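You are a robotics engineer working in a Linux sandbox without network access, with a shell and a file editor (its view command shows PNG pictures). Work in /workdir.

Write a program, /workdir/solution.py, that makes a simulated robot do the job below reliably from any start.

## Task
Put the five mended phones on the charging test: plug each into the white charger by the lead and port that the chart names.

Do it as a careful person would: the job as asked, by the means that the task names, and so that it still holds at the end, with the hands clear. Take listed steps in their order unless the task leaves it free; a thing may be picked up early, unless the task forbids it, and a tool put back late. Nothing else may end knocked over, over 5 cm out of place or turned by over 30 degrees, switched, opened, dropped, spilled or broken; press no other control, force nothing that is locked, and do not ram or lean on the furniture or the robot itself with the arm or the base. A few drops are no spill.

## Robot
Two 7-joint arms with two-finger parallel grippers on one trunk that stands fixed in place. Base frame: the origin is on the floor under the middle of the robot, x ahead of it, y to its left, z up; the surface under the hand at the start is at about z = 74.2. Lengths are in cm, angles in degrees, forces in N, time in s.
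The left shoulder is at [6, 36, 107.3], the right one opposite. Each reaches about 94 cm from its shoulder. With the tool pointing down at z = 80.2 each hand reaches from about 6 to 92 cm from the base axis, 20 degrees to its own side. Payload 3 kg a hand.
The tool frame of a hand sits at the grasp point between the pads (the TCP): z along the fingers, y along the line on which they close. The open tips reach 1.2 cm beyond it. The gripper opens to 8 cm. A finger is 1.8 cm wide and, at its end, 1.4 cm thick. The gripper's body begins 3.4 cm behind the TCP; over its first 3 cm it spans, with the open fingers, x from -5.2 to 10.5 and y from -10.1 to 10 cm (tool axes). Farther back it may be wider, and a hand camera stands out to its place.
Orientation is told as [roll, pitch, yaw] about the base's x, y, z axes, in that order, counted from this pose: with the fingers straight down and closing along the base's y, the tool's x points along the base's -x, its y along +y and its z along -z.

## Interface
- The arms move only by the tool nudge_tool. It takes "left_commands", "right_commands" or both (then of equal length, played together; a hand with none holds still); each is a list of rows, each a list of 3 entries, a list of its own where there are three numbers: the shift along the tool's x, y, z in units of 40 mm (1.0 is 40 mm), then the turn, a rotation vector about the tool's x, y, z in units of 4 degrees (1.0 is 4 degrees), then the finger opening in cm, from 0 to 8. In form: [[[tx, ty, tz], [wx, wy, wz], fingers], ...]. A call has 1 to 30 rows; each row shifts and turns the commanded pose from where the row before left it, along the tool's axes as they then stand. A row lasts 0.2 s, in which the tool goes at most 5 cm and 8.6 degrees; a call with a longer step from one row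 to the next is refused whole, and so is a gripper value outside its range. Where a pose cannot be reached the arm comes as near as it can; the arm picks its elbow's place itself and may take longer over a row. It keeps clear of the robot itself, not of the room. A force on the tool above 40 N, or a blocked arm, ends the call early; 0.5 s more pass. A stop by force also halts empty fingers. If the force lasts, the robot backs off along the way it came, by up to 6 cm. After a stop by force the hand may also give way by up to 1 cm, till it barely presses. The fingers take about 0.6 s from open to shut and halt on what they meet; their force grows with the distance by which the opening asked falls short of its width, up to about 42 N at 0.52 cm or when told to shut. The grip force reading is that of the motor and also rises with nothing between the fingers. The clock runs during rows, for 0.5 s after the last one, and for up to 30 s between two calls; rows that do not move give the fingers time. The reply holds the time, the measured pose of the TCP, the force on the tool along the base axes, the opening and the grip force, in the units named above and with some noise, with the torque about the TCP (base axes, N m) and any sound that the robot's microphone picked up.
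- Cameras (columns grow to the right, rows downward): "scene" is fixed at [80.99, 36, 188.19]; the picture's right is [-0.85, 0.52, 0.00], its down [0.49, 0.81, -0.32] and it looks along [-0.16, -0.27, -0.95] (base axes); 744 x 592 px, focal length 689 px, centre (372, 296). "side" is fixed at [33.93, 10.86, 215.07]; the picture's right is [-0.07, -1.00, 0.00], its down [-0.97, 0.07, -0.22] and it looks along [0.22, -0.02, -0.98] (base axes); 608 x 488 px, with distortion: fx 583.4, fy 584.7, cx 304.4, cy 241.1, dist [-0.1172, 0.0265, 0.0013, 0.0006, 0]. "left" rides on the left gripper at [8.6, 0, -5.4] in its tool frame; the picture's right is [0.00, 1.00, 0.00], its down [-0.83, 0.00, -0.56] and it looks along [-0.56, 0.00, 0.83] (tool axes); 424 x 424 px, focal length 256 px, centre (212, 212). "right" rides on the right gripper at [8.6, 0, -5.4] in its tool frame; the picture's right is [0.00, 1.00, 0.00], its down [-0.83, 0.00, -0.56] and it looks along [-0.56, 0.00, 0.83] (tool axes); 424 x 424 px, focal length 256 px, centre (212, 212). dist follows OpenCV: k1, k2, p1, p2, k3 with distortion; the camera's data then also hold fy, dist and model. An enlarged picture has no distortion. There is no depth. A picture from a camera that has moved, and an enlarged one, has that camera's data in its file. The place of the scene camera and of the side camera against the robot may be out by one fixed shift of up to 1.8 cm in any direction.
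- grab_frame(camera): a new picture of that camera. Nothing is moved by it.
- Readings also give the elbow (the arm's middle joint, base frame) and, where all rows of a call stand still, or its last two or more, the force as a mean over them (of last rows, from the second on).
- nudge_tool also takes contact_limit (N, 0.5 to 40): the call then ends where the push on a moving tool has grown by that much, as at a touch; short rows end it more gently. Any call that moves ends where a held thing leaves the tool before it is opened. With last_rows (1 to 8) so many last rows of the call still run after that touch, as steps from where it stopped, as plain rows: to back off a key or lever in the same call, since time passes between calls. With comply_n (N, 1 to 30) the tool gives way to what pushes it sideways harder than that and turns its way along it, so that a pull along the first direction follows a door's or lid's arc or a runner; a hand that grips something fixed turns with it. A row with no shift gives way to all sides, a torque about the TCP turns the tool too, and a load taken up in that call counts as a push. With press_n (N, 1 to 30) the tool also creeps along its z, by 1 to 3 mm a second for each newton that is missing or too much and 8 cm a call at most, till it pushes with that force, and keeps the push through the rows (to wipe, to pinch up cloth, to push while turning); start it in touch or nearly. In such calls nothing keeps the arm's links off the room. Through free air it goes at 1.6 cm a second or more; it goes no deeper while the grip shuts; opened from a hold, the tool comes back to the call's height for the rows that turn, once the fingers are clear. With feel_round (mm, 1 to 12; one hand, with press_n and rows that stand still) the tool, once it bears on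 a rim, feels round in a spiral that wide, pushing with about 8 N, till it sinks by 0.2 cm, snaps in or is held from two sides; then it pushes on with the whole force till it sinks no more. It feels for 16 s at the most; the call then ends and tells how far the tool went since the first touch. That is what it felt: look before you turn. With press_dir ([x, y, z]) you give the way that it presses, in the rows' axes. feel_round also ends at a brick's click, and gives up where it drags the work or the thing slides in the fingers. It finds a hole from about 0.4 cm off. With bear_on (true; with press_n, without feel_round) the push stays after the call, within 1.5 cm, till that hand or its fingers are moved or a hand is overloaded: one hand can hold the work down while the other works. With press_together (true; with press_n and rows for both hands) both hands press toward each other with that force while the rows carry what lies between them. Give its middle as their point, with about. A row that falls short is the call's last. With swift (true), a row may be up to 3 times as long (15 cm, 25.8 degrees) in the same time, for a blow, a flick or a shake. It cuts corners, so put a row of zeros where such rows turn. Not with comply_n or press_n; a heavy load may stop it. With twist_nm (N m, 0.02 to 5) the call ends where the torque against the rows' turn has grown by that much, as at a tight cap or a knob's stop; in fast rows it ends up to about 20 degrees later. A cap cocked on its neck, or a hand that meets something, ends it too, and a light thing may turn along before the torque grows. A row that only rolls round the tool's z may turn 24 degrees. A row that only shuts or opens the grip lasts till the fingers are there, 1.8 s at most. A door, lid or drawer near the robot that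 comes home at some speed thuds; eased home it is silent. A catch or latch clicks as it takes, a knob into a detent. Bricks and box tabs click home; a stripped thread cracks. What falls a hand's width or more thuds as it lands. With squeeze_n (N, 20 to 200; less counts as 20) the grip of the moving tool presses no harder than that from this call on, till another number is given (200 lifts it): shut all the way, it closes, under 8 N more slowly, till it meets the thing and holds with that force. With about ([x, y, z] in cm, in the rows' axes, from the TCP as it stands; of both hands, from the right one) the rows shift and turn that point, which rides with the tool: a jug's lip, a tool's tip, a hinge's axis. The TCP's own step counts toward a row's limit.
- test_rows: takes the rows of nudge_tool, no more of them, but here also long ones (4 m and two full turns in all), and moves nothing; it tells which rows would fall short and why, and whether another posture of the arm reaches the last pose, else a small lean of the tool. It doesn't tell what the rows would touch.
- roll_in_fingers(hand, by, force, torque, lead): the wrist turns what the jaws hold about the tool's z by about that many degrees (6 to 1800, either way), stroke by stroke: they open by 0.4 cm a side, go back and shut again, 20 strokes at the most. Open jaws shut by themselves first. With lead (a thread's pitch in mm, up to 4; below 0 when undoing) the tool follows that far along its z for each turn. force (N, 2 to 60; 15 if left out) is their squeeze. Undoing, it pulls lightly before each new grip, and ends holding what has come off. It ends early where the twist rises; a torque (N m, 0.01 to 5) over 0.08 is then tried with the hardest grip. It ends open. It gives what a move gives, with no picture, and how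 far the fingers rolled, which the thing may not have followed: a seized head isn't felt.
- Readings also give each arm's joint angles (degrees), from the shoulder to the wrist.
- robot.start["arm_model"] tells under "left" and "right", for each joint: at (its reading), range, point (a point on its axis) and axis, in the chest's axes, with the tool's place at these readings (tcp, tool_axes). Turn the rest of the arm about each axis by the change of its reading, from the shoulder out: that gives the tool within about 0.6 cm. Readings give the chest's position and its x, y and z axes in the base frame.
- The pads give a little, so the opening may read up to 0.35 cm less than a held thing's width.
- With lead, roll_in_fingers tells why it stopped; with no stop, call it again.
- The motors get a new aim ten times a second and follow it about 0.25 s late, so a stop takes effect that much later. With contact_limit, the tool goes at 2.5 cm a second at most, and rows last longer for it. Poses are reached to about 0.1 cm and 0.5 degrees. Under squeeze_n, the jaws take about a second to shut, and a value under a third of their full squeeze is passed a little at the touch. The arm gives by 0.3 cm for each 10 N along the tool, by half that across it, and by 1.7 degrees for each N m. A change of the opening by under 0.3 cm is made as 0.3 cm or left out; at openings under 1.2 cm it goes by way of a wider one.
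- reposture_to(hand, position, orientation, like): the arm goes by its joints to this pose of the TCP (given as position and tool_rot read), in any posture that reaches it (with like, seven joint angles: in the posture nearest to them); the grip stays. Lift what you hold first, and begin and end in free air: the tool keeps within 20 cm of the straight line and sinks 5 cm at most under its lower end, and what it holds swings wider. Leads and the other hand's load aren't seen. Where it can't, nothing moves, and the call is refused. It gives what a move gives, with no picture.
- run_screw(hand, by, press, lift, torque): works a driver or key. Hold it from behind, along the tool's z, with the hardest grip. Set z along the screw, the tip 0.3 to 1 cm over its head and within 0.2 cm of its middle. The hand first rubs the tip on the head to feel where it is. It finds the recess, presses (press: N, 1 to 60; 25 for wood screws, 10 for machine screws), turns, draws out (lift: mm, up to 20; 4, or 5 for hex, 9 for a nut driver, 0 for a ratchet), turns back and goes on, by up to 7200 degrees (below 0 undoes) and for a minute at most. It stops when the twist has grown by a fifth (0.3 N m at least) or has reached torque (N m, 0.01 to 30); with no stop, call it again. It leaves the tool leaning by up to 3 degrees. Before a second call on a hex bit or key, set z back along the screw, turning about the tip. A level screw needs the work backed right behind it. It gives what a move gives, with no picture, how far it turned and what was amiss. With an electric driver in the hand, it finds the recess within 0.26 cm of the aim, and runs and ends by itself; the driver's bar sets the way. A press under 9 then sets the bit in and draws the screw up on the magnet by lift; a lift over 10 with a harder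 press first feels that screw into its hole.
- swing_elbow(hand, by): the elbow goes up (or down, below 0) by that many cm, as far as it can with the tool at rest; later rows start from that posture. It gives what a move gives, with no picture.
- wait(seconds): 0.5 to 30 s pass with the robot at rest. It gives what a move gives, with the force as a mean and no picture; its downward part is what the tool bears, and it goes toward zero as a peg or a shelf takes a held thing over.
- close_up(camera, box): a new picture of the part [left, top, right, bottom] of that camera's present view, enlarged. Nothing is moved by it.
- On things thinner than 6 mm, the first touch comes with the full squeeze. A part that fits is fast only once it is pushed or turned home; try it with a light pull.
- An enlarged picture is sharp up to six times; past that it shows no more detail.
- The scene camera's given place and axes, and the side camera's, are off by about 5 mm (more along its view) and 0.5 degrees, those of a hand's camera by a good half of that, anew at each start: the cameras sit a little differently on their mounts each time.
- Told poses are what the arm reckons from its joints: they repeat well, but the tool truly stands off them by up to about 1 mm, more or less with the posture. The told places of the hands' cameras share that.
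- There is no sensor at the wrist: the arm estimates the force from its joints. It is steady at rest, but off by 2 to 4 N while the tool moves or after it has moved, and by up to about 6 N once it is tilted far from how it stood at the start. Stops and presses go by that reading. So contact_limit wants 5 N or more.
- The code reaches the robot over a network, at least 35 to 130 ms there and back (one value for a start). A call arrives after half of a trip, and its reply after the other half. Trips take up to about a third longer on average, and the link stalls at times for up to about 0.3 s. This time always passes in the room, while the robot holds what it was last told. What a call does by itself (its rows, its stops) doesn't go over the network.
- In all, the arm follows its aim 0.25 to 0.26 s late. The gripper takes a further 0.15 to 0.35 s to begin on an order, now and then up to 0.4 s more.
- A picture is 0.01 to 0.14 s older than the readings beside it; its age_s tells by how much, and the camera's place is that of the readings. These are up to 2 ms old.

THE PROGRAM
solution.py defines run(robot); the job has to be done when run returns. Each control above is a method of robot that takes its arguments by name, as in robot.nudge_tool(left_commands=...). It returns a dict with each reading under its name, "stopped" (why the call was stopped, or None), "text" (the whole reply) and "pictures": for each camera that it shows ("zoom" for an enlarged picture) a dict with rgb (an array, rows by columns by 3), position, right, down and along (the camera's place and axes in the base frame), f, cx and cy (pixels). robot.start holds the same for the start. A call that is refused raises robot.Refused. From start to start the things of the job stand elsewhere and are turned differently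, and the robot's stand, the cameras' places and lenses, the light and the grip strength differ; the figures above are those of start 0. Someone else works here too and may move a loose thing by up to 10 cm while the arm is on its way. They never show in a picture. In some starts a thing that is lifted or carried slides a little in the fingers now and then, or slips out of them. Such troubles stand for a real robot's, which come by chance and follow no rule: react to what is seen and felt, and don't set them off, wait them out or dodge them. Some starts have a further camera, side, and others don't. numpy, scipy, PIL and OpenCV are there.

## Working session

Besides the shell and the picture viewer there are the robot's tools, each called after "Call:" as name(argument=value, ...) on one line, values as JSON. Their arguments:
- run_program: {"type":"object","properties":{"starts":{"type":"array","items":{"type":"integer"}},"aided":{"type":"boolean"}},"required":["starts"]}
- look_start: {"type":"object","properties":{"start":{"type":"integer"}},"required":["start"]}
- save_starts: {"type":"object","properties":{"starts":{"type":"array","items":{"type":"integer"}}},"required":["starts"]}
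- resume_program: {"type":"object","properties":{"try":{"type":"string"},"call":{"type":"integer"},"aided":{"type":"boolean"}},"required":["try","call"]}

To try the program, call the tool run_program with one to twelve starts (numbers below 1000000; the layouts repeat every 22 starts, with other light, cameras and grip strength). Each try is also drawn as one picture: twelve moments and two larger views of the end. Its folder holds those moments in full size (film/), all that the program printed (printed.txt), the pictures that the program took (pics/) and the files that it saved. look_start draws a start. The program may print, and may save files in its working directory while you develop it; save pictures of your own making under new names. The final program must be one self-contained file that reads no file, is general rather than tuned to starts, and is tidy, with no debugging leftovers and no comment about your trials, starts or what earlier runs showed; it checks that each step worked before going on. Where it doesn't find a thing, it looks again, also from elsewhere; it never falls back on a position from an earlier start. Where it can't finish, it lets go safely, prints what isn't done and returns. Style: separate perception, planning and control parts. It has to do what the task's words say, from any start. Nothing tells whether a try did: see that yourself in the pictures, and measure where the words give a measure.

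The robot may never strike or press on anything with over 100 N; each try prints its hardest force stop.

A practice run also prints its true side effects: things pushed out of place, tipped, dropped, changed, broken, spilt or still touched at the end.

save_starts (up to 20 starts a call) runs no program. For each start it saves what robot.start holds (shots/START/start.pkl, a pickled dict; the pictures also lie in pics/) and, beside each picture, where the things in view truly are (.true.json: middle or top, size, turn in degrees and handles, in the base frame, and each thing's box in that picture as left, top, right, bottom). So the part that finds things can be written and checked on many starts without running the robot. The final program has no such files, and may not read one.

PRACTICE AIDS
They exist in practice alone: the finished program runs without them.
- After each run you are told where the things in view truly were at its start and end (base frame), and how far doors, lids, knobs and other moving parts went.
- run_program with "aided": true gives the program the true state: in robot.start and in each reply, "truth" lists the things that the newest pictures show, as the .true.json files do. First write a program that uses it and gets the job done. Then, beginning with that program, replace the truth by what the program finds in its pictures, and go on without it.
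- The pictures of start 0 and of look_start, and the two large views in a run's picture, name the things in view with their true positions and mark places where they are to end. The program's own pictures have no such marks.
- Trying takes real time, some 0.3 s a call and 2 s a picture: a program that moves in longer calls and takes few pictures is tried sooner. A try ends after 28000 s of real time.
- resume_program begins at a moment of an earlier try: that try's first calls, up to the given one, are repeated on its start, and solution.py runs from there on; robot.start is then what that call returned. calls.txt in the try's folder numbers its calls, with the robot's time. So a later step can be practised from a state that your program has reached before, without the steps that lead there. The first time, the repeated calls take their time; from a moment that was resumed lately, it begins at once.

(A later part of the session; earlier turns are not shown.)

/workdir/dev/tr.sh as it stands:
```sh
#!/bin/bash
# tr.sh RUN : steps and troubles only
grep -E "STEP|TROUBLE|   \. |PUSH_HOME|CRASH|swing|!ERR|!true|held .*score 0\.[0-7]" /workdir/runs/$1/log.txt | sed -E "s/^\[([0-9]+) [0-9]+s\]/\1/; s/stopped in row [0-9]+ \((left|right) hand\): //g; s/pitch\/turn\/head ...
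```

Call:
run_program(starts=[221,223,237,243,245,220,224,226,229,233,235,241], aided=true)

```text
start 221: the program ran to its end; ended at 1951 s after 1079 calls; force stops 0; side effects: ct red lead b does not stay where it was left; picture: runs/061_start221/film.png
truly, at the start (base frame, cm): green lead middle [79.9, 29.8, 74.4]; large green plug middle [78.0, 19.5, 74.6], turned -178.0 degrees; oval green plug middle [82.4, 19.6, 74.5], turned -178.0 degrees; red lead middle [66.5, 28.6, 74.4]; large red plug middle [62.8, 18.7, 74.6], turned 172.0 degrees; small red plug middle [67.2, 18.2, 74.5], turned 172.0 degrees; yellow lead middle [57.4, -3.5, 74.3]; large yellow plug middle [58.5, 7.0, 74.5], turned -18.0 degrees; oval yellow plug middle [62.7, 5.6, 74.5], turned -18.0 degrees; white lead middle [55.1, -16.8, 74.3]; large white plug middle [51.1, -7.2, 74.4], turned 10.0 degrees; small white plug middle [55.5, -6.5, 74.4], turned 11.0 degrees; blue lead middle [70.9, -19.0, 74.4]; large blue plug middle [68.2, -8.9, 74.6], turned 3.0 degrees; oval blue plug middle [72.6, -8.7, 74.5], turned 3.0 degrees; main board middle [67.5, -44.3, 75.6], turned -90.0 degrees
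truly, at the end (base frame, cm): green lead middle [61.9, 4.9, 74.8]; large green plug middle [74.7, 2.6, 76.4], turned -90.0 degrees; oval green plug middle [63.5, 17.5, 74.5], turned -23.0 degrees; red lead middle [59.5, -1.7, 75.9]; large red plug middle [74.7, -4.6, 76.4], turned -91.0 degrees; small red plug middle [47.0, -1.0, 75.4], turned -139.0 degrees; yellow lead middle [68.4, 0.6, 76.4]; large yellow plug middle [74.8, 6.2, 76.4], turned -90.0 degrees; oval yellow plug middle [80.5, -1.0, 80.0], turned -90.0 degrees; white lead middle [69.0, -11.4, 76.4]; large white plug middle [74.7, -8.2, 76.4], turned -90.0 degrees; small white plug middle [80.4, -8.6, 80.1], turned -90.0 degrees; blue lead middle [68.7, -10.1, 76.3]; large blue plug middle [74.7, -1.0, 76.4], turned -90.0 degrees; oval blue plug middle [80.4, -16.2, 80.0], turned -90.0 degrees
Trying again: a move was stopped: stopped in row 7 (left hand): the held thing left the tool; the commanded pose is now the measured one
Stopped: too many steps were needed
Not done: the small plug of the lead for phone 1 from the left is not in its port.
Not done: the small plug of the lead for phone 2 from the left is not in its port.

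start 223: the program ran to its end; ended at 1015 s after 537 calls; force stops 0; side effects: none; picture: runs/061_start223/film.png
truly, at the start (base frame, cm): green lead middle [66.4, 29.1, 74.4]; large green plug middle [60.3, 20.6, 74.6], turned 157.0 degrees; oval green plug middle [64.3, 18.9, 74.5], turned 157.0 degrees; red lead middle [36.1, 12.8, 74.2]; large red plug middle [37.7, 2.5, 74.4], turned -159.0 degrees; small red plug middle [41.8, 4.1, 74.3], turned -159.0 degrees; yellow lead middle [51.6, 4.3, 74.4]; large yellow plug middle [52.8, 14.7, 74.6], turned -19.0 degrees; oval yellow plug middle [56.9, 13.3, 74.5], turned -19.0 degrees; white lead middle [37.4, -20.8, 74.2]; large white plug middle [42.0, -11.5, 74.4], turned -39.0 degrees; small white plug middle [45.4, -14.3, 74.5], turned -38.0 degrees; blue lead middle [57.8, -17.7, 74.4]; large blue plug middle [53.5, -8.1, 74.6], turned 12.0 degrees; oval blue plug middle [57.8, -7.2, 74.5], turned 12.0 degrees; mended phone middle [72.5, -16.2, 80.0], turned -90.0 degrees
truly, at the end (base frame, cm): green lead middle [53.5, 10.2, 76.4]; large green plug middle [59.8, 2.6, 76.4], turned -90.0 degrees; oval green plug middle [65.4, 14.2, 80.0], turned -90.0 degrees; red lead middle [53.4, 2.8, 76.4]; large red plug middle [59.8, -4.6, 76.4], turned -90.0 degrees; small red plug middle [65.4, 6.6, 80.0], turned -90.0 degrees; yellow lead middle [53.1, 1.5, 76.4]; large yellow plug middle [59.7, 6.2, 76.4], turned -90.0 degrees; oval yellow plug middle [65.4, -1.0, 80.0], turned -90.0 degrees; white lead middle [53.8, -11.0, 76.3]; large white plug middle [59.7, -8.2, 76.4], turned -90.0 degrees; small white plug middle [65.4, -8.6, 80.1], turned -90.0 degrees; blue lead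 middle [53.8, -10.2, 76.3]; large blue plug middle [59.8, -1.0, 76.4], turned -90.0 degrees; oval blue plug middle [65.4, -16.2, 80.0], turned -90.0 degrees
All five phones are plugged in as the chart says.

start 237: the program ran to its end; ended at 1399 s after 711 calls; force stops 0; side effects: none; picture: runs/061_start237/film.png
truly, at the start (base frame, cm): green lead middle [66.0, 38.5, 74.5]; large green plug middle [68.4, 28.3, 74.6], turned -154.0 degrees; oval green plug middle [72.3, 30.2, 74.5], turned -154.0 degrees; red lead middle [63.4, 37.7, 74.6]; large red plug middle [57.0, 29.3, 74.4], turned 155.0 degrees; small red plug middle [61.0, 27.6, 74.6], turned 153.0 degrees; yellow lead middle [68.6, 4.4, 74.4]; large yellow plug middle [64.5, 14.1, 74.6], turned 11.0 degrees; oval yellow plug middle [68.9, 14.9, 74.5], turned 11.0 degrees; white lead middle [64.1, -14.5, 74.5]; large white plug middle [63.4, -3.8, 74.6], turned -8.0 degrees; small white plug middle [67.5, -4.9, 74.6], turned -8.0 degrees; blue lead middle [66.4, -8.3, 74.5]; large blue plug middle [65.4, 2.1, 74.6], turned -7.0 degrees; oval blue plug middle [69.7, 1.5, 74.6], turned -6.0 degrees; main board middle [67.5, -29.3, 75.6], turned -90.0 degrees
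truly, at the end (base frame, cm): green lead middle [68.7, 25.7, 76.4]; large green plug middle [74.7, 17.6, 76.4], turned -90.0 degrees; oval green plug middle [80.4, 29.2, 80.0], turned -90.0 degrees; red lead middle [68.4, 17.8, 76.4]; large red plug middle [74.7, 10.4, 76.4], turned -90.0 degrees; small red plug middle [80.4, 21.6, 80.0], turned -90.0 degrees; yellow lead middle [68.6, 15.0, 76.3]; large yellow plug middle [74.7, 21.2, 76.4], turned -90.0 degrees; oval yellow plug middle [80.4, 14.0, 80.0], turned -90.0 degrees; white lead middle [68.7, 6.8, 76.9]; large white plug middle [74.7, 6.8, 76.4], turned -90.0 degrees; small white plug middle [80.4, 6.3, 80.1], turned -90.0 degrees; blue lead middle [68.5, 5.8, 76.7]; large blue plug middle [74.7, 14.0, 76.4], turned -90.0 degrees; oval blue plug middle [80.5, -1.2, 80.0], turned -90.0 degrees
Trying again: something lies under the fingers
All five phones are plugged in as the chart says.

start 243: the program ran to its end; ended at 1371 s after 761 calls; force stops 0; side effects: none; picture: runs/061_start243/film.png
truly, at the start (base frame, cm): green lead middle [79.8, 29.8, 74.4]; large green plug middle [78.0, 19.5, 74.6], turned -178.0 degrees; oval green plug middle [82.4, 19.7, 74.5], turned -178.0 degrees; red lead middle [66.5, 28.6, 74.4]; large red plug middle [62.8, 18.7, 74.6], turned 172.0 degrees; small red plug middle [67.2, 18.2, 74.5], turned 172.0 degrees; yellow lead middle [57.4, -3.4, 74.3]; large yellow plug middle [58.5, 7.0, 74.5], turned -18.0 degrees; oval yellow plug middle [62.7, 5.6, 74.5], turned -18.0 degrees; white lead middle [55.1, -16.8, 74.3]; large white plug middle [51.1, -7.2, 74.4], turned 10.0 degrees; small white plug middle [55.5, -6.5, 74.4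], turned 11.0 degrees; blue lead middle [70.9, -19.0, 74.4]; large blue plug middle [68.2, -8.9, 74.6], turned 3.0 degrees; oval blue plug middle [72.6, -8.7, 74.5], turned 3.0 degrees; main board middle [67.5, -44.3, 75.6], turned -90.0 degrees
truly, at the end (base frame, cm): green lead middle [68.4, 9.6, 76.4]; large green plug middle [74.7, 2.6, 76.4], turned -90.0 degrees; oval green plug middle [80.4, 14.1, 80.0], turned -90.0 degrees; red lead middle [69.2, 4.2, 75.8]; large red plug middle [74.7, -4.6, 76.4], turned -90.0 degrees; small red plug middle [78.3, 6.7, 79.3], turned -6.0 degrees; yellow lead middle [68.0, 2.1, 77.0]; large yellow plug middle [74.7, 6.2, 76.4], turned -90.0 degrees; oval yellow plug middle [80.4, -1.1, 80.0], turned -90.0 degrees; white lead middle [68.8, -11.1, 76.4]; large white plug middle [74.7, -8.2, 76.4], turned -90.0 degrees; small white plug middle [80.4, -8.6, 80.1], turned -90.0 degrees; blue lead middle [68.8, -10.1, 76.3]; large blue plug middle [74.7, -1.0, 76.4], turned -90.0 degrees; oval blue plug middle [80.5, -16.2, 80.0], turned -90.0 degrees
Trying again: no small plug can be got at
Stopped: no small plug can be got at
Not done: the small plug of the lead for phone 2 from the left is not in its port.

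start 245: the program ran to its end; ended at 1618 s after 849 calls; force stops 0; side effects: none; picture: runs/061_start245/film.png
truly, at the start (base frame, cm): green lead middle [66.4, 29.1, 74.4]; large green plug middle [60.3, 20.6, 74.6], turned 157.0 degrees; oval green plug middle [64.3, 18.9, 74.5], turned 157.0 degrees; red lead middle [36.1, 12.8, 74.2]; large red plug middle [37.7, 2.5, 74.4], turned -159.0 degrees; small red plug middle [41.8, 4.1, 74.3], turned -159.0 degrees; yellow lead middle [51.6, 4.3, 74.4]; large yellow plug middle [52.8, 14.7, 74.6], turned -19.0 degrees; oval yellow plug middle [57.0, 13.3, 74.5], turned -19.0 degrees; white lead middle [37.4, -20.8, 74.2]; large white plug middle [42.0, -11.5, 74.4], turned -39.0 degrees; small white plug middle [45.4, -14.3, 74.5], turned -39.0 degrees; blue lead middle [57.8, -17.7, 74.4]; large blue plug middle [53.5, -8.2, 74.6], turned 12.0 degrees; oval blue plug middle [57.8, -7.3, 74.5], turned 12.0 degrees; main board middle [52.5, -44.3, 75.6], turned -90.0 degrees
truly, at the end (base frame, cm): green lead middle [53.4, 9.7, 76.5]; large green plug middle [59.8, 2.6, 76.4], turned -90.0 degrees; oval green plug middle [65.5, 14.2, 80.0], turned -90.0 degrees; red lead middle [55.7, 3.0, 77.2]; large red plug middle [59.7, -4.6, 76.4], turned -91.0 degrees; small red plug middle [65.4, 6.5, 80.1], turned 90.0 degrees; yellow lead middle [53.0, 2.5, 76.6]; large yellow plug middle [59.8, 6.2, 76.4], turned -90.0 degrees; oval yellow plug middle [65.4, -1.0, 80.0], turned -90.0 degrees; white lead middle [53.9, -11.3, 76.4]; large white plug middle [59.7, -8.2, 76.4], turned -90.0 degrees; small white plug middle [65.4, -8.6, 80.1], turned -90.0 degrees; blue lead middle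 [53.7, -10.2, 76.4]; large blue plug middle [59.7, -1.0, 76.4], turned -90.0 degrees; oval blue plug middle [65.4, -16.3, 80.0], turned -90.0 degrees
Trying again: something lies under the fingers
Trying again: something lies under the fingers
All five phones are plugged in as the chart says.

start 220: the program ran to its end; ended at 1947 s after 1108 calls; force stops 0; side effects: none; picture: runs/061_start220/film.png
truly, at the start (base frame, cm): green lead middle [62.8, 32.6, 74.4]; large green plug middle [57.3, 23.7, 74.6], turned 160.0 degrees; oval green plug middle [61.4, 22.2, 74.5], turned 160.0 degrees; red lead middle [52.2, 26.8, 74.3]; large red plug middle [47.1, 17.6, 74.4], turned 164.0 degrees; small red plug middle [51.4, 16.4, 74.3], turned 163.0 degrees; yellow lead middle [63.4, -1.0, 74.4]; large yellow plug middle [60.8, 9.1, 74.6], turned 2.0 degrees; oval yellow plug middle [65.2, 9.2, 74.5], turned 2.0 degrees; white lead middle [59.3, -20.2, 74.4]; large white plug middle [56.7, -10.0, 74.6], turned 1.0 degrees; small white plug middle [61.1, -10.0, 74.5], turned 1.0 degrees; blue lead middle [56.1, -15.0, 74.5]; large blue plug middle [55.2, -4.7, 74.6], turned -7.0 degrees; oval blue plug middle [59.6, -5.1, 74.5], turned -7.0 degrees; mended phone middle [82.5, -6.2, 80.0], turned -90.0 degrees
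truly, at the end (base frame, cm): green lead middle [63.5, 20.2, 76.3]; large green plug middle [69.7, 12.6, 76.4], turned -90.0 degrees; oval green plug middle [75.5, 24.2, 80.0], turned -90.0 degrees; red lead middle [57.9, 5.6, 74.8]; large red plug middle [69.7, 5.4, 76.4], turned -90.0 degrees; small red plug middle [58.0, 17.4, 74.6], turned 6.0 degrees; yellow lead middle [63.3, 10.5, 76.4]; large yellow plug middle [69.8, 16.2, 76.4], turned -90.0 degrees; oval yellow plug middle [75.4, 9.0, 80.0], turned -90.0 degrees; white lead middle [63.8, -1.0, 76.3]; large white plug middle [69.7, 1.8, 76.4], turned -90.0 degrees; small white plug middle [75.4, 1.4, 80.1], turned -90.0 degrees; blue lead middle [63.6, 0.3, 76.5]; large blue plug middle [69.8, 9.0, 76.4], turned -90.0 degrees; oval blue plug middle [75.4, -6.2, 80.0], turned -90.0 degrees
Trying again: something lies under the fingers
Trying again: something lies under the fingers
Trying again: the fingers do not hold the lead properly: 0.36 cm
Trying again: something lies under the fingers
Stopped: too many steps were needed
Not done: the small plug of the lead for phone 2 from the left is not in its port.

start 224: the program ran to its end; ended at 894 s after 464 calls; force stops 0; side effects: none; picture: runs/061_start224/film.png
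truly, at the start (base frame, cm): green lead middle [58.0, 35.3, 74.4]; large green plug middle [52.6, 26.3, 74.6], turned 161.0 degrees; oval green plug middle [56.7, 24.9, 74.5], turned 161.0 degrees; red lead middle [47.9, 37.7, 74.4]; large red plug middle [43.9, 28.0, 74.6], turned 170.0 degrees; small red plug middle [48.3, 27.4, 74.5], turned 170.0 degrees; yellow lead middle [49.5, 9.4, 74.4]; large yellow plug middle [49.5, 18.4, 74.6], turned -13.0 degrees; oval yellow plug middle [53.7, 17.4, 74.5], turned -13.0 degrees; white lead middle [39.0, -13.0, 74.2]; large white plug middle [41.7, -2.9, 74.4], turned -27.0 degrees; small white plug middle [45.6, -4.9, 74.5], turned -27.0 degrees; blue lead middle [54.0, -5.9, 74.4]; large blue plug middle [48.7, 3.1, 74.6], turned 19.0 degrees; oval blue plug middle [52.9, 4.5, 74.6], turned 18.0 degrees; mended phone middle [72.5, -6.2, 80.0], turned -90.0 degrees
truly, at the end (base frame, cm): green lead middle [53.5, 20.4, 76.3]; large green plug middle [59.8, 12.6, 76.4], turned -90.0 degrees; oval green plug middle [65.4, 24.2, 80.0], turned -90.0 degrees; red lead middle [53.5, 13.1, 76.4]; large red plug middle [59.7, 5.4, 76.4], turned -91.0 degrees; small red plug middle [65.4, 16.6, 80.0], turned -90.0 degrees; yellow lead middle [53.7, 11.5, 76.3]; large yellow plug middle [59.7, 16.2, 76.4], turned -90.0 degrees; oval yellow plug middle [65.4, 9.0, 80.0], turned -90.0 degrees; white lead middle [53.8, -1.0, 76.3]; large white plug middle [59.7, 1.8, 76.4], turned -90.0 degrees; small white plug middle [65.4, 1.4, 80.0], turned -90.0 degrees; blue lead middle [53.7, 0.1, 76.2]; large blue plug middle [59.8, 9.0, 76.4], turned -90.0 degrees; oval blue plug middle [65.4, -6.2, 80.0], turned -90.0 degrees
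All five phones are plugged in as the chart says.

start 226: the program ran to its end; ended at 1166 s after 616 calls; force stops 0; side effects: none; picture: runs/061_start226/film.png
truly, at the start (base frame, cm): green lead middle [78.2, 34.2, 74.4]; large green plug middle [74.0, 24.6, 74.6], turned 169.0 degrees; oval green plug middle [78.4, 23.8, 74.5], turned 169.0 degrees; red lead middle [69.9, 26.6, 74.4]; large red plug middle [63.1, 18.7, 74.6], turned 152.0 degrees; small red plug middle [67.0, 16.7, 74.5], turned 152.0 degrees; yellow lead middle [63.8, -4.4, 74.5]; large yellow plug middle [59.2, 4.5, 74.6], turned -6.0 degrees; oval yellow plug middle [63.5, 4.0, 74.5], turned -6.0 degrees; white lead middle [58.0, -20.3, 74.3]; large white plug middle [58.5, -9.9, 74.5], turned -15.0 degrees; small white plug middle [62.7, -11.1, 74.5], turned -15.0 degrees; blue lead middle [73.6, -14.3, 74.4]; large blue plug middle [68.3, -5.2, 74.6], turned 18.0 degrees; oval blue plug middle [72.5, -3.9, 74.5], turned 18.0 degrees; mended phone middle [87.5, 19.2, 80.0], turned -90.0 degrees
truly, at the end (base frame, cm): green lead middle [68.5, 15.4, 76.4]; large green plug middle [74.8, 7.6, 76.4], turned -90.0 degrees; oval green plug middle [80.5, 19.2, 80.0], turned -90.0 degrees; red lead middle [68.5, 7.8, 76.3]; large red plug middle [74.7, 0.4, 76.4], turned -90.0 degrees; small red plug middle [80.4, 11.6, 80.0], turned -90.0 degrees; yellow lead middle [70.2, 3.6, 76.4]; large yellow plug middle [74.7, 11.2, 76.4], turned -90.0 degrees; oval yellow plug middle [80.5, 3.9, 80.0], turned -90.0 degrees; white lead middle [68.8, -6.0, 76.4]; large white plug middle [74.7, -3.2, 76.4], turned -90.0 degrees; small white plug middle [80.4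, -3.6, 80.1], turned -90.0 degrees; blue lead middle [68.8, -5.4, 76.5]; large blue plug middle [74.7, 4.0, 76.4], turned -90.0 degrees; oval blue plug middle [80.5, -11.2, 80.0], turned -90.0 degrees
All five phones are plugged in as the chart says.

start 229: the program ran to its end; ended at 984 s after 523 calls; force stops 0; side effects: none; picture: runs/061_start229/film.png
truly, at the start (base frame, cm): green lead middle [60.9, 25.5, 74.4]; large green plug middle [62.6, 15.2, 74.6], turned -159.0 degrees; oval green plug middle [66.7, 16.8, 74.5], turned -159.0 degrees; red lead middle [51.5, 25.4, 74.4]; large red plug middle [49.8, 15.0, 74.6], turned -177.0 degrees; small red plug middle [54.2, 15.3, 74.5], turned -177.0 degrees; yellow lead middle [51.8, -15.7, 74.4]; large yellow plug middle [48.2, -5.9, 74.4], turned -20.0 degrees; oval yellow plug middle [52.3, -7.4, 74.5], turned -20.0 degrees; white lead middle [46.4, -24.0, 74.2]; large white plug middle [45.4, -13.6, 74.4], turned -6.0 degrees; small white plug middle [49.7, -14.1, 74.5], turned -6.0 degrees; blue lead middle [66.9, -32.3, 74.4]; large blue plug middle [64.4, -22.2, 74.6], turned 2.0 degrees; oval blue plug middle [68.8, -22.1, 74.5], turned 2.0 degrees; mended phone middle [77.5, 14.2, 80.0], turned -90.0 degrees
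truly, at the end (base frame, cm): green lead middle [58.5, 10.3, 76.3]; large green plug middle [64.7, 2.6, 76.4], turned -90.0 degrees; oval green plug middle [70.5, 14.2, 80.0], turned -90.0 degrees; red lead middle [58.5, 3.0, 76.3]; large red plug middle [64.7, -4.6, 76.4], turned -90.0 degrees; small red plug middle [70.4, 6.6, 80.0], turned -90.0 degrees; yellow lead middle [60.1, -2.0, 76.4]; large yellow plug middle [64.7, 6.2, 76.4], turned -90.0 degrees; oval yellow plug middle [70.4, -1.0, 80.0], turned -90.0 degrees; white lead middle [58.4, -9.8, 76.3]; large white plug middle [64.7, -8.2, 76.4], turned -90.0 degrees; small white plug middle [70.4, -8.6, 80.1], turned -90.0 degrees; blue lead middle [58.8, -10.3, 76.4]; large blue plug middle [64.7, -1.0, 76.4], turned -90.0 degrees; oval blue plug middle [70.4, -16.2, 80.0], turned -90.0 degrees
All five phones are plugged in as the chart says.

start 233: the program ran to its end; ended at 974 s after 531 calls; force stops 0; side effects: none; picture: runs/061_start233/film.png
truly, at the start (base frame, cm): green lead middle [70.3, 23.6, 74.4]; large green plug middle [65.3, 14.4, 74.6], turned 164.0 degrees; oval green plug middle [69.6, 13.2, 74.5], turned 164.0 degrees; red lead middle [57.6, 22.9, 74.4]; large red plug middle [52.1, 14.0, 74.4], turned 161.0 degrees; small red plug middle [56.3, 12.6, 74.5], turned 161.0 degrees; yellow lead middle [59.9, -15.6, 74.4]; large yellow plug middle [54.2, -6.6, 74.6], turned 11.0 degrees; oval yellow plug middle [58.5, -5.8, 74.5], turned 11.0 degrees; white lead middle [53.6, -22.2, 74.3]; large white plug middle [51.2, -12.0, 74.4], turned 1.0 degrees; small white plug middle [55.5, -12.0, 74.5], turned 2.0 degrees; blue lead middle [74.4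, -27.6, 74.4]; large blue plug middle [67.7, -19.5, 74.6], turned 27.0 degrees; oval blue plug middle [71.7, -17.5, 74.5], turned 27.0 degrees; main board middle [62.5, -44.3, 75.6], turned -90.0 degrees
truly, at the end (base frame, cm): green lead middle [63.4, 10.0, 76.3]; large green plug middle [69.8, 2.6, 76.4], turned -90.0 degrees; oval green plug middle [75.5, 14.2, 80.0], turned -90.0 degrees; red lead middle [63.4, 2.9, 76.4]; large red plug middle [69.7, -4.6, 76.4], turned -90.0 degrees; small red plug middle [75.4, 6.6, 80.0], turned -90.0 degrees; yellow lead middle [63.5, 0.2, 76.2]; large yellow plug middle [69.8, 6.2, 76.4], turned -90.0 degrees; oval yellow plug middle [75.5, -1.0, 80.1], turned -90.0 degrees; white lead middle [63.5, -10.3, 76.4]; large white plug middle [69.7, -8.2, 76.4], turned -91.0 degrees; small white plug middle [75.4, -8.6, 80.1], turned -90.0 degrees; blue lead middle [63.7, -10.2, 76.4]; large blue plug middle [69.7, -1.0, 76.4], turned -90.0 degrees; oval blue plug middle [75.4, -16.2, 80.0], turned -90.0 degrees
All five phones are plugged in as the chart says.

start 235: the program ran to its end; ended at 1489 s after 822 calls; force stops 0; side effects: none; picture: runs/061_start235/film.png
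truly, at the start (base frame, cm): green lead middle [75.0, 29.5, 74.4]; large green plug middle [70.7, 19.9, 74.6], turned 168.0 degrees; oval green plug middle [75.1, 19.1, 74.5], turned 168.0 degrees; red lead middle [65.8, 28.5, 74.4]; large red plug middle [62.4, 18.6, 74.6], turned 173.0 degrees; small red plug middle [66.8, 18.2, 74.5], turned 173.0 degrees; yellow lead middle [67.1, -9.5, 74.4]; large yellow plug middle [67.6, 1.0, 74.6], turned -15.0 degrees; oval yellow plug middle [71.9, -0.2, 74.5], turned -15.0 degrees; white lead middle [56.4, -24.4, 74.3]; large white plug middle [56.9, -14.0, 74.4], turned -15.0 degrees; small white plug middle [61.1, -15.2, 74.5], turned -15.0 degrees; blue lead middle [74.2, -30.8, 74.4]; large blue plug middle [76.1, -20.5, 74.6], turned -23.0 degrees; oval blue plug middle [80.2, -22.2, 74.5], turned -23.0 degrees; mended phone middle [87.5, 14.2, 80.0], turned -90.0 degrees
truly, at the end (base frame, cm): green lead middle [68.5, 10.3, 76.3]; large green plug middle [74.7, 2.6, 76.4], turned -90.0 degrees; oval green plug middle [80.4, 14.2, 80.0], turned -90.0 degrees; red lead middle [68.4, 2.8, 76.3]; large red plug middle [74.7, -4.6, 76.4], turned -90.0 degrees; small red plug middle [80.4, 6.5, 80.0], turned -90.0 degrees; yellow lead middle [68.4, 0.3, 76.2]; large yellow plug middle [74.8, 6.2, 76.4], turned -90.0 degrees; oval yellow plug middle [80.4, -1.0, 80.0], turned -90.0 degrees; white lead middle [68.9, -11.2, 76.4]; large white plug middle [74.7, -8.2, 76.4], turned -90.0 degrees; small white plug middle [80.4, -8.6, 80.1], turned -90.0 degrees; blue lead middle [68.7, -10.1, 76.5]; large blue plug middle [74.7, -1.0, 76.4], turned -90.0 degrees; oval blue plug middle [80.4, -16.2, 80.0], turned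 -90.0 degrees
All five phones are plugged in as the chart says.

start 241: the program ran to its end; ended at 1129 s after 615 calls; force stops 0; side effects: none; picture: runs/061_start241/film.png
truly, at the start (base frame, cm): green lead middle [66.3, 23.9, 74.4]; large green plug middle [62.9, 14.0, 74.6], turned 173.0 degrees; oval green plug middle [67.3, 13.5, 74.5], turned 173.0 degrees; red lead middle [55.9, 12.3, 74.4]; large red plug middle [54.1, 2.0, 74.6], turned -178.0 degrees; small red plug middle [58.5, 2.3, 74.5], turned -178.0 degrees; yellow lead middle [62.6, -15.8, 74.4]; large yellow plug middle [60.3, -5.7, 74.6], turned 2.0 degrees; oval yellow plug middle [64.4, -5.4, 74.5], turned -4.0 degrees; white lead middle [54.2, -13.8, 74.3]; large white plug middle [49.3, -4.6, 74.4], turned 16.0 degrees; small white plug middle [53.4, -3.5, 74.4], turned 17.0 degrees; blue lead middle [72.4, -30.6, 74.4]; large blue plug middle [70.5, -20.3, 74.6], turned -2.0 degrees; oval blue plug middle [74.9, -20.5, 74.5], turned -2.0 degrees; main board middle [62.5, -44.3, 75.6], turned -90.0 degrees
truly, at the end (base frame, cm): green lead middle [63.4, 10.0, 76.2]; large green plug middle [69.7, 2.6, 76.4], turned -90.0 degrees; oval green plug middle [75.5, 14.1, 80.0], turned -90.0 degrees; red lead middle [63.5, 2.9, 76.3]; large red plug middle [69.7, -4.6, 76.4], turned -90.0 degrees; small red plug middle [75.4, 6.6, 80.0], turned -90.0 degrees; yellow lead middle [63.5, 0.3, 76.5]; large yellow plug middle [69.8, 6.2, 76.4], turned -90.0 degrees; oval yellow plug middle [75.5, -1.0, 80.0], turned -90.0 degrees; white lead middle [63.3, -9.5, 76.4]; large white plug middle [69.7, -8.2, 76.4], turned -90.0 degrees; small white plug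 middle [75.4, -8.6, 80.1], turned -90.0 degrees; blue lead middle [63.7, -10.1, 76.4]; large blue plug middle [69.8, -1.0, 76.4], turned -90.0 degrees; oval blue plug middle [75.4, -16.2, 80.0], turned -90.0 degrees
All five phones are plugged in as the chart says.
```

```bash
cd /workdir; rm -rf runs/061*/pics; for s in 221 220; do echo == $s; W=150 dev/tr.sh 061_start$s | grep -v SCENE | cut -c1-150; done
```

```text
== 221
43 STEP bLr cost 12.1 at [12.7,-8.2] pth -15 0 93  way [([16,-23],112),([21,-10],77)]
83 STEP rLl cost 23.4 at [17.9,20.4] pth -15 0 -101  way [([12,24],-100),([15,10],-85)]
125 STEP wLr cost 27.2 cord 3 at [28.8,-11.4] pth -15 0 101 goal ([31.8,-19.3],101) way LOW []
154 STEP wLr cost 19.5 at [33.5,-13.2] pth -15 0 110  way [([19,-27],108),([23,-14],68)]
194 STEP yLr cost 29.8 cord 6 at [24.4,-0.4] pth -15 0 60 goal ([33.6,2.4],60) way LOW []
221 STEP yLr cost 14.1 at [28.4,9.0] pth -15 0 53  way [([35,3],36),([24,11],11)]
261 STEP gLl cost 30.8 cord 2 at [2.8,25.2] pth -15 0 -91 goal ([14.8,31.6],-91) way LOW []
290 STEP gLl cost 21.1 at [15.1,26.7] pth -15 0 -110  way [([35,-10],28),([23,-3],28)]
335 STEP gSl cost 12.2 at [38.1,-7.4] pth -15 180 -161 goal ([16.2,25.8],72) 
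363 STEP wSr cost 18.2 cord 2 at [18.3,-20.0] pth -15 0 -51 goal ([19.7,-23.6],-79) 
392 STEP ySr cost 25.4 at [37.0,-1.3] pth -15 0 -124 goal ([34.1,2.4],-141) 
419 STEP ySr cost 30.0 at [34.4,1.9] pth -15 0 -130 goal ([33.2,6.3],-145) 
446 STEP ySr cost 31.6 at [33.5,6.0] pth -15 0 -131 goal ([34.1,2.4],-141) 
488 STEP wSr cost 35 at [18.3,-27.3] pth -15 0 -77  
527 STEP ySl cost 33.7 at [34.6,1.4] pth -15 0 -131 goal ([26.3,-9.8],-103) 
555 STEP rSl cost 31.0 at [13.1,16.6] pth 0 180 61 goal ([24.5,17.3],99) 
581 STEP rSr cost 35.0 at [24.2,17.4] pth -15 0 119 goal ([26.3,13.5],103) 
609 STEP ySl cost 39.6 at [26.1,-10.6] pth -15 0 -85 goal ([34.1,2.4],-141) 
637 STEP ySl cost 39.6 at [35.6,1.1] pth -15 0 -117 goal ([26.3,-9.8],-103) 
663 STEP rSr cost 42.3 at [24.7,15.9] pth -15 0 115 goal ([26.3,13.5],103) 
691 STEP rSr cost 42.6 at [26.4,14.7] pth -15 0 125 goal ([24.4,17],99) 
717 STEP rSr cost 42.5 at [24.4,17.6] pth -15 0 104 goal ([26.3,13.5],103) 
743 STEP ySl cost 44.1 at [26.4,-10.3] pth -15 0 -83 goal ([34.1,2.4],-141) 
771 STEP ySl cost 45.7 at [35.7,-0] pth -15 0 -116 goal ([26.3,-9.8],-103) 
797 STEP bSr cost 47.1 at [13.9,-21.5] pth -15 0 -63  
835 STEP rSr cost 48.2 at [26.6,15.2] pth -15 0 125 goal ([21.8,18.8],92) 
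861 STEP rSr cost 47.1 at [21.8,19.5] pth -15 0 102 goal ([26.3,13.5],103) 
887 STEP ySl cost 51.1 at [26.4,-10.3] pth -15 0 -84 goal ([26.3,-9.8],-103) 
915 STEP rSr cost 54.5 at [26.8,15.6] pth 0 0 125 goal ([25.7,12.3],100) 
943 STEP ySl cost 54.0 at [26.4,-10.3] pth -15 0 -87 goal ([26.3,-9.8],-103) 
971 STEP ySl cost 57.7 at [26.3,-10.4] pth -15 0 -86 goal ([26.3,-9.8],-103) 
997 STEP rSr cost 56.7 at [25.3,15.7] pth 0 0 105 goal ([25.7,12.3],100) 
1005 STEP UNKINK ([34.4,1.6],141,26.2)
1025 STEP ySr cost 16.1 at [26.2,-14.4] pth -15 0 -85  
1062 STEP rSl cost 20.4 at [34.5,1.3] pth -15 0 137  
1071    . l {cl: 8.0} [47.7,-0.5,80.3] [0,-14.9,140.9] F [-0.4,-0.3,-0.5] 0 [the held thing left the tool; ]
1071 TROUBLE the held thing left the tool; 
1076   swing False left [32,37,138] 0 [21,19,22,112,-6,66,-173] off 171 strain 0 room 14.5 [] 
== 220
43 STEP yLr cost 10.4 at [14.8,-0.2] pth 0 0 93 goal ([22.4,-3.2],33) way LOW []
72 STEP yLl cost 5.4 at [22.0,-2.0] pth -15 0 65  way [([30,-10],61),([24,2],41)]
113 STEP rLl cost 19.2 at [28.4,9.0] pth -15 0 -106  way [([27,10],-80),([25,-4],-40)]
153 STEP gLl cost 19.1 at [18.3,15.2] pth -15 0 -107  way [([19,20],-114),([24,7],-64)]
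193 STEP bLr cost 45.4 cord 6 at [21.5,-22.1] pth -15 0 81 goal ([29.1,-32.9],81) way LOW []
223 STEP bLr cost 19.7 at [27.2,-24.6] pth -15 0 74  way [([28,-21],49),([19,-11],49)]
271 STEP wLr cost 19.7 at [19.1,-19.6] pth -15 0 88  way [([34,-7],32),([23,-0],2)]
314 STEP rSr cost 33.2 at [26.0,14.2] pth -15 0 97 goal ([27.1,9.7],107) 
353 STEP gSl cost 35 at [15.9,18.5] pth -15 0 61  
389 STEP rSr cost 34.5 at [27.1,10.3] pth 0 0 104 goal ([26.6,15.2],106) 
418 STEP wSl cost 35 at [34.9,-11.6] pth -15 0 -146  
454 STEP rSr cost 27.7 at [26.6,15.3] pth 0 0 106 goal ([27.2,10],107) 
483 STEP rSr cost 30.7 at [27.1,10.2] pth 0 0 105 goal ([26.6,15.2],106) 
512 STEP rSr cost 36.9 at [26.6,15.4] pth 0 0 106 goal ([27.2,10],107) 
541 STEP rSr cost 35.5 at [27.2,10.3] pth 0 0 105 goal ([26.6,15.2],106) 
570 STEP bSl cost 38 at [22.0,-14.7] pth -15 0 -90  
608 STEP rSr cost 35.6 at [26.6,15.3] pth 0 0 106 goal ([27.2,10],107) 
637 STEP rSr cost 37.6 at [27.1,10.3] pth 0 0 106 goal ([26.6,15.2],106) 
666 STEP rSr cost 41.6 at [26.4,15.2] pth 0 0 106 goal ([27.2,10],107) 
695 STEP rSr cost 43.5 at [27.2,10.1] pth 0 0 107 goal ([26.1,13.7],103) 
724 STEP rSr cost 47.9 at [26.1,13.7] pth 0 0 103 goal ([27.2,10],107) 
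753 STEP rSr cost 49.5 at [27.1,10.1] pth 0 0 106 goal ([26.1,13.7],103) 
782 STEP rSr cost 53.7 at [26.1,13.9] pth 0 0 103 goal ([27.2,10],107) 
811 STEP rSr cost 55.6 at [27.1,10.2] pth 0 0 106 goal ([26.6,15.2],106) 
840 STEP rSr cost 59.6 at [26.6,15.2] pth 0 0 107 goal ([27.2,10],107) 
869 STEP rSr cost 61.6 at [27.1,10.2] pth 0 0 107 goal ([26.6,15.2],106) 
898 STEP rSr cost 65.7 at [26.5,15.3] pth 0 0 106 goal ([27.2,10],107) 
927 STEP rSr cost 67.6 at [27.1,10.2] pth 0 0 106 goal ([26.6,15.2],106) 
956 STEP rSr cost 71.6 at [26.4,15.3] pth 0 0 105 goal ([27.2,10],107) 
985 STEP ySl cost 65 at [27.8,-12.9] pth -15 0 -111  
1021 STEP rSl cost 123.9 at [17.8,8.3] pth -15 180 95 goal ([25.4,12.5],100) 
1027 TROUBLE something lies under the fingers
1044 STEP rSr cost 130.4 cord 2 at [17.5,4.2] pth 0 0 91 goal ([26,6.2],107) 
1052 TROUBLE something lies under the fingers
1070 STEP rSr cost 146.3 cord 5 at [17.9,1.2] pth 0 0 73 goal ([25.1,-5.5],148) 
1078 TROUBLE the fingers do not hold the lead properly: 0.3 cm
1096 STEP rSl cost 151.0 at [17.7,8.2] pth -15 180 98 goal ([25.4,12.5],100) 
1102 TROUBLE something lies under the fingers
```

```bash
cd /workdir && for s in 243; do echo == $s; W=190 dev/tr.sh 061_start$s ; done; cat dev/see.py dev/last.py | head -40
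```

```text
== 243
42 STEP yLr cost 7.9 at [22.4,7.5] pth -15 0 71  way [([35,3],36),([24,11],11)]
82 STEP bLr cost 12.0 at [12.6,-8.3] pth -15 0 92  way [([16,-21],115),([22,-8],75)]
122 STEP wLr cost 16.9 at [29.5,-6.4] pth -15 0 99  way [([19,-27],108),([23,-14],68)]
162 STEP rLl cost 21.5 at [17.8,20.2] pth -15 0 -96  way [([15,21],-109),([19,8],-79)]
204 STEP gLl cost 30.8 cord 2 at [2.9,25.2] pth -15 0 -90 goal ([15.1,34.5],-90) way LOW []
232 STEP gLl cost 21.0 at [15.3,29.8] pth -15 0 -105  way [([35,-10],28),([23,-3],28)]
287 STEP ySl cost 6.6 at [36.4,-1.1] pth -15 0 -141  
326 STEP gSl cost 11.3 at [38.3,-6.8] pth -15 180 -162 goal ([15.8,23.9],69) 
354 STEP wSl cost 21.7 cord 3 at [19.4,-18.2] pth -15 0 -54 goal ([21.4,-21.1],-86) 
381 STEP wSr cost 35.4 at [20.5,-26.0] pth -15 0 -82  
419 STEP rSl cost 42.8 at [12.2,13.9] pth 0 180 69 goal ([26.6,15.2],106) 
447 STEP bSr cost 23.5 at [15.2,-20.7] pth -15 0 -65  
485 STEP gSl cost 34.0 at [15.9,22.4] pth -15 0 69  
529 STEP rSl cost 18.7 at [24.3,16.2] pth -15 180 137 goal ([25.4,12.5],100) 
555 STEP rSr cost 24.4 at [25.8,13.8] pth 0 0 126 goal ([21.5,19],92) 
583 STEP rSr cost 24.4 at [21.6,18.8] pth 0 0 93 goal ([26.1,13.8],103) 
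609 STEP rSl cost 23.4 at [26.1,14.8] pth -15 0 128  
649 STEP STICKS True
673 SCENE d076 rS(-) !true [2.5 7.8] z79.3 t87
685 SCENE d077 rS(-) !true [2.5 7.8] z79.3 t87
698 SCENE d078 rS(1,12,-75|0.5) !ERR 4.1 21
710 SCENE d079 rS(-) !true [2.5 7.8] z79.3 t87
722 SCENE d080 rS(-) !true [2.5 7.8] z79.3 t87
735 SCENE d081 rS(-) !true [2.5 7.8] z79.3 t87
748 SCENE d082 rS(-) !true [2.5 7.8] z79.3 t87
760 SCENE d083 rS(-) !true [2.5 7.8] z79.3 t87
import sys
exec(open('/workdir/dev/lib.py').read())
run=sys.argv[1]; cols=int(sys.argv[2]); w=int(sys.argv[3]); ims=[]
for n in sys.argv[4:]:
    d=dump(run,int(n))
    for v in d['views']:
        i=bgr(v.rgb); i=cv2.resize(i,(w,int(w*i.shape[0]/i.shape[1])),interpolation=cv2.INTER_AREA); cv2.putText(i,n,(5,20),0,.6,(0,255,255),2); ims.append(i)
sheet(ims,cols,w)
exec(open('/workdir/dev/lib.py').read())
ims=[]
for run in sys.argv[1:]:
    run,_,n=run.partition(':'); n=int(n) if n else scenes(run)[-1][1]
    d=dump(run,n); st=d['station']; c=st.place(np.array([48,48,-4,-4]),np.array([-36,36,-36,36]))
    i=bgr(Plan(d['view'],MAT_Z+.5,c.min(axis=0),c.max(axis=0),9).rgb); cv2.putText(i,f'{run}:{n}',(5,20),0,.6,(0,255,255),2); ims.append(i)
sheet(ims,3,600)
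```

```bash
cd /workdir && grep SCENE runs/061_start220/log.txt | sed -n '8,12p' | cut -c1-150; grep SCENE runs/061_start221/log.txt | sed -n '11,14p;17,18p' | cut -c1-150; sed -n '/^\[6[0-7][0-9] /p' runs/061_start243/log.txt | cut -c1-220
```

```text
[314 633s] SCENE d031 gS(16,18,61|0.99) rS(26,14,97|0.99) yS(28,-13,-109|0.98) wS(36,-11,-147|0.88) bS(24,-22,-101|0.98) cpu6.3
[343 680s] SCENE d033 gS(16,19,61|0.99) rS(27,10,104|0.99) yS(28,-13,-110|0.98) wS(36,-12,-158|0.88) bS(24,-22,-105|0.98) cpu6.3
[389 757s] SCENE d043 rS(27,10,104|0.99) yS(28,-13,-110|0.98) wS(36,-12,-158|0.87) bS(23,-22,-105|0.98) cpu5.0
[418 804s] SCENE d045 rS(27,15,106|0.99) yS(28,-13,-110|0.98) wS(35,-12,-146|0.87) bS(22,-20,-95|0.99) cpu5.9
[454 874s] SCENE d050 rS(27,15,106|0.99) yS(28,-13,-110|0.98) bS(22,-20,-96|0.98) cpu4.5
[392 770s] SCENE d037 gS(16,25,73|0.98) rS(13,17,61|0.99) yS(37,-1,-124|0.98) wS(18,-27,-77|1.00) bS(14,-22,-63|0.95) cpu6.8
[419 820s] SCENE d039 gS(16,25,74|0.99) rS(13,17,61|0.99) yS(34,2,-130|0.98) wS(18,-27,-77|1.00) bS(14,-21,-63|0.93) cpu6.3
[446 869s] SCENE d041 gS(16,25,77|0.99) rS(13,17,61|0.99) yS(34,6,-131|0.98) wS(18,-27,-77|1.00) bS(14,-21,-63|0.95) cpu6.6
[473 918s] SCENE d043 gS(16,24,71|0.98) rS(13,17,61|0.99) yS(35,2,-131|0.98) wS(18,-27,-77|1.00) bS(14,-21,-64|0.95) cpu6.0
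[581 1110s] SCENE d057 gS(17,23,71|0.99) rS(24,17,119|0.98) yS(26,-10,-89|0.98) bS(14,-22,-63|0.94) cpu5.9
[609 1156s] SCENE d059 gS(17,23,70|0.99) rS(27,15,125|0.98) yS(26,-11,-85|0.98) bS(14,-21,-64|0.95) cpu5.7
[609 1176s] SCENE d067 rS(26,15,128|0.98) cpu3.4
[609 1176s] STEP red small left cost 23.4 cord 0.0 at [26.13, 14.87] pitch/turn/head -15.0 0.0 128 goal None way []
[613 1191s]   aim d068 err [0.02, -0.12] -10 z 74.7 tilt 74
[617 1199s]   grip 1.19 26.1
[626 1224s]   port d069 [81.22, 6.63, 80.11] moved [0.35, 0.15, 0.06] score 0.98
[627 1224s]   held d070 [0.17, 0.41] up -16.5 roll 19.0 score 0.82 true [-0.02, 0.31] up -16
[629 1232s]   port d071 [81.22, 6.63, 79.4] sight [0.0, 0.0, -0.71] score 0.82
[641 1253s]   seat False off [-1.23, -0.05, 0.2] pushes 2.21 1.71 1.78 1.91
[649 1277s]   home 1.19 0.02~ 0.05~ 1.42 [78.77, 6.38, 80.77]
[649 1277s] STEP STICKS True
[654 1286s]   gap d072 red small None true [79.32, 6.38, 79.3] port [81.22, 6.63, 80.11]
[656 1288s]   gap d073 red small None true [79.32, 6.38, 79.3] port [81.22, 6.63, 80.11]
[658 1291s]   gap d074 red small None true [79.32, 6.38, 79.3] port [81.22, 6.63, 80.11]
[660 1292s]   gap d075 red small None true [79.32, 6.38, 79.3] port [81.22, 6.63, 80.11]
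[673 1298s] SCENE d076 rS(-) !true [2.5 7.8] z79.3 t87 cpu3.2
```

```bash
cd /workdir && OMP_NUM_THREADS=1 python dev/t6.py 061_start220:31 061_start220:45 061_start221:37 061_start221:57 061_start243:67 061_start243:76
```

```text
061_start220:31 8.7s 0.2s -> red r c33.3 cord0.0 p-15 t0 goal [27. 10.] 107
     green burden 0.0 rank 0.0 curl -1.0 green l c0.0 cord0.0 p-15 t0 IN | green l c9.2 cord0.0 p-15 t0 goal [18. 22.] 76
     red burden 2.6 rank 0.0 curl -1.0 None | red r c20.1 cord0.0 p-15 t0 goal [27. 10.] 107
     yellow burden 3.0 rank 0.0 curl 1.0 yellow l c0.0 cord0.0 p-15 t0 IN | yellow l c10.9 cord0.0 p-15 t0 goal [33. -1.] -134
     white burden 0.0 rank 0.0 curl 1.0 white l c0.0 cord0.0 p-15 t0 IN | white l c11.2 cord0.0 p-15 t0 goal [34. -6.] -155
     blue burden 0.5 rank 0.0 curl 1.0 blue l c0.0 cord0.0 p-15 t0 IN | blue l c9.5 cord0.0 p-15 t0 goal [ 21. -19.] -86
061_start220:45 7.1s 0.4s -> red r c30.0 cord0.0 p0 t0 goal [27. 10.] 107
     red burden 2.5 rank 0.0 curl -1.0 None | red r c17.6 cord0.0 p0 t0 goal [27. 10.] 107
     yellow burden 3.0 rank 0.0 curl 1.0 yellow l c0.0 cord0.0 p-15 t0 IN | yellow l c10.3 cord0.0 p-15 t0 goal [33. -1.] -134
     white burden 0.0 rank 0.0 curl 1.0 white l c0.0 cord0.0 p-15 t0 IN | white l c11.2 cord0.0 p-15 t0 goal [34. -6.] -155
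     blue burden 0.9 rank 0.0 curl 1.0 blue l c0.0 cord0.0 p-15 t0 IN | blue l c10.0 cord0.0 p-15 t0 goal [ 19. -22.] -82
061_start221:37 7.7s 0.3s -> red l c35.0 cord0.0 p0 t180 goal [24. 17.] -81
     green burden 0.0 rank 0.0 curl -1.0 green l c0.4 cord0.0 p-15 t0 IN | green l c13.6 cord0.0 p-15 t0 goal [21. 21.] 83
     red burden 2.2 rank 0.0 curl -1.0 None | red l c23.7 cord0.0 p0 t180 goal [24. 17.] -81
     yellow burden 0.6 rank 0.0 curl 1.0 yellow l c0.4 cord0.0 p-15 t0 IN | yellow r c9.5 cord0.0 p-15 t0 goal [32.  0.] -131
     white burden 0.0 rank 0.0 curl 1.0 white r c0.0 cord0.0 p-15 t0 IN | white r c14.9 cord0.0 p-15 t0 goal [ 20. -23.] -80
     blue burden 1.6 rank 0.0 curl 1.0 blue r c0.0 cord0.0 p-15 t0 IN | blue r c13.9 cord0.0 p-15 t0 goal [ 13. -25.] -71
061_start221:57 7.1s 0.4s -> red r c32.1 cord0.0 p-15 t0 goal [26. 14.] 103
     green burden 1.5 rank 0.0 curl -1.0 green l c0.0 cord0.0 p-15 t0 IN | green l c10.4 cord0.0 p0 t0 goal [14. 26.] 65
     red burden 2.2 rank 0.0 curl -1.0 None | red r c20.8 cord0.0 p-15 t0 goal [26. 14.] 103
     yellow burden 0.8 rank 0.0 curl 1.0 yellow l c0.0 cord0.0 p-15 t0 IN | yellow l c9.7 cord0.0 p-15 t0 goal [32.  0.] -131
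     blue burden 0.6 rank 0.0 curl 1.0 blue r c3.4 cord0.0 p-15 t0 IN | blue r c12.1 cord0.0 p0 t0 goal [ 13. -26.] -71
061_start243:67 4.2s 1.0s -> red r c18.6 cord0.0 p0 t0 goal [22. 19.] 92
     red burden 0.0 rank 0.0 curl -1.0 red l c23.4 cord0.0 p-15 t0 IN | red r c18.6 cord0.0 p0 t0 goal [22. 19.] 92
061_start243:76 3.8s 0.3s -> None
     red burden 0.0 rank 0.0 curl -1.0 None | None
```

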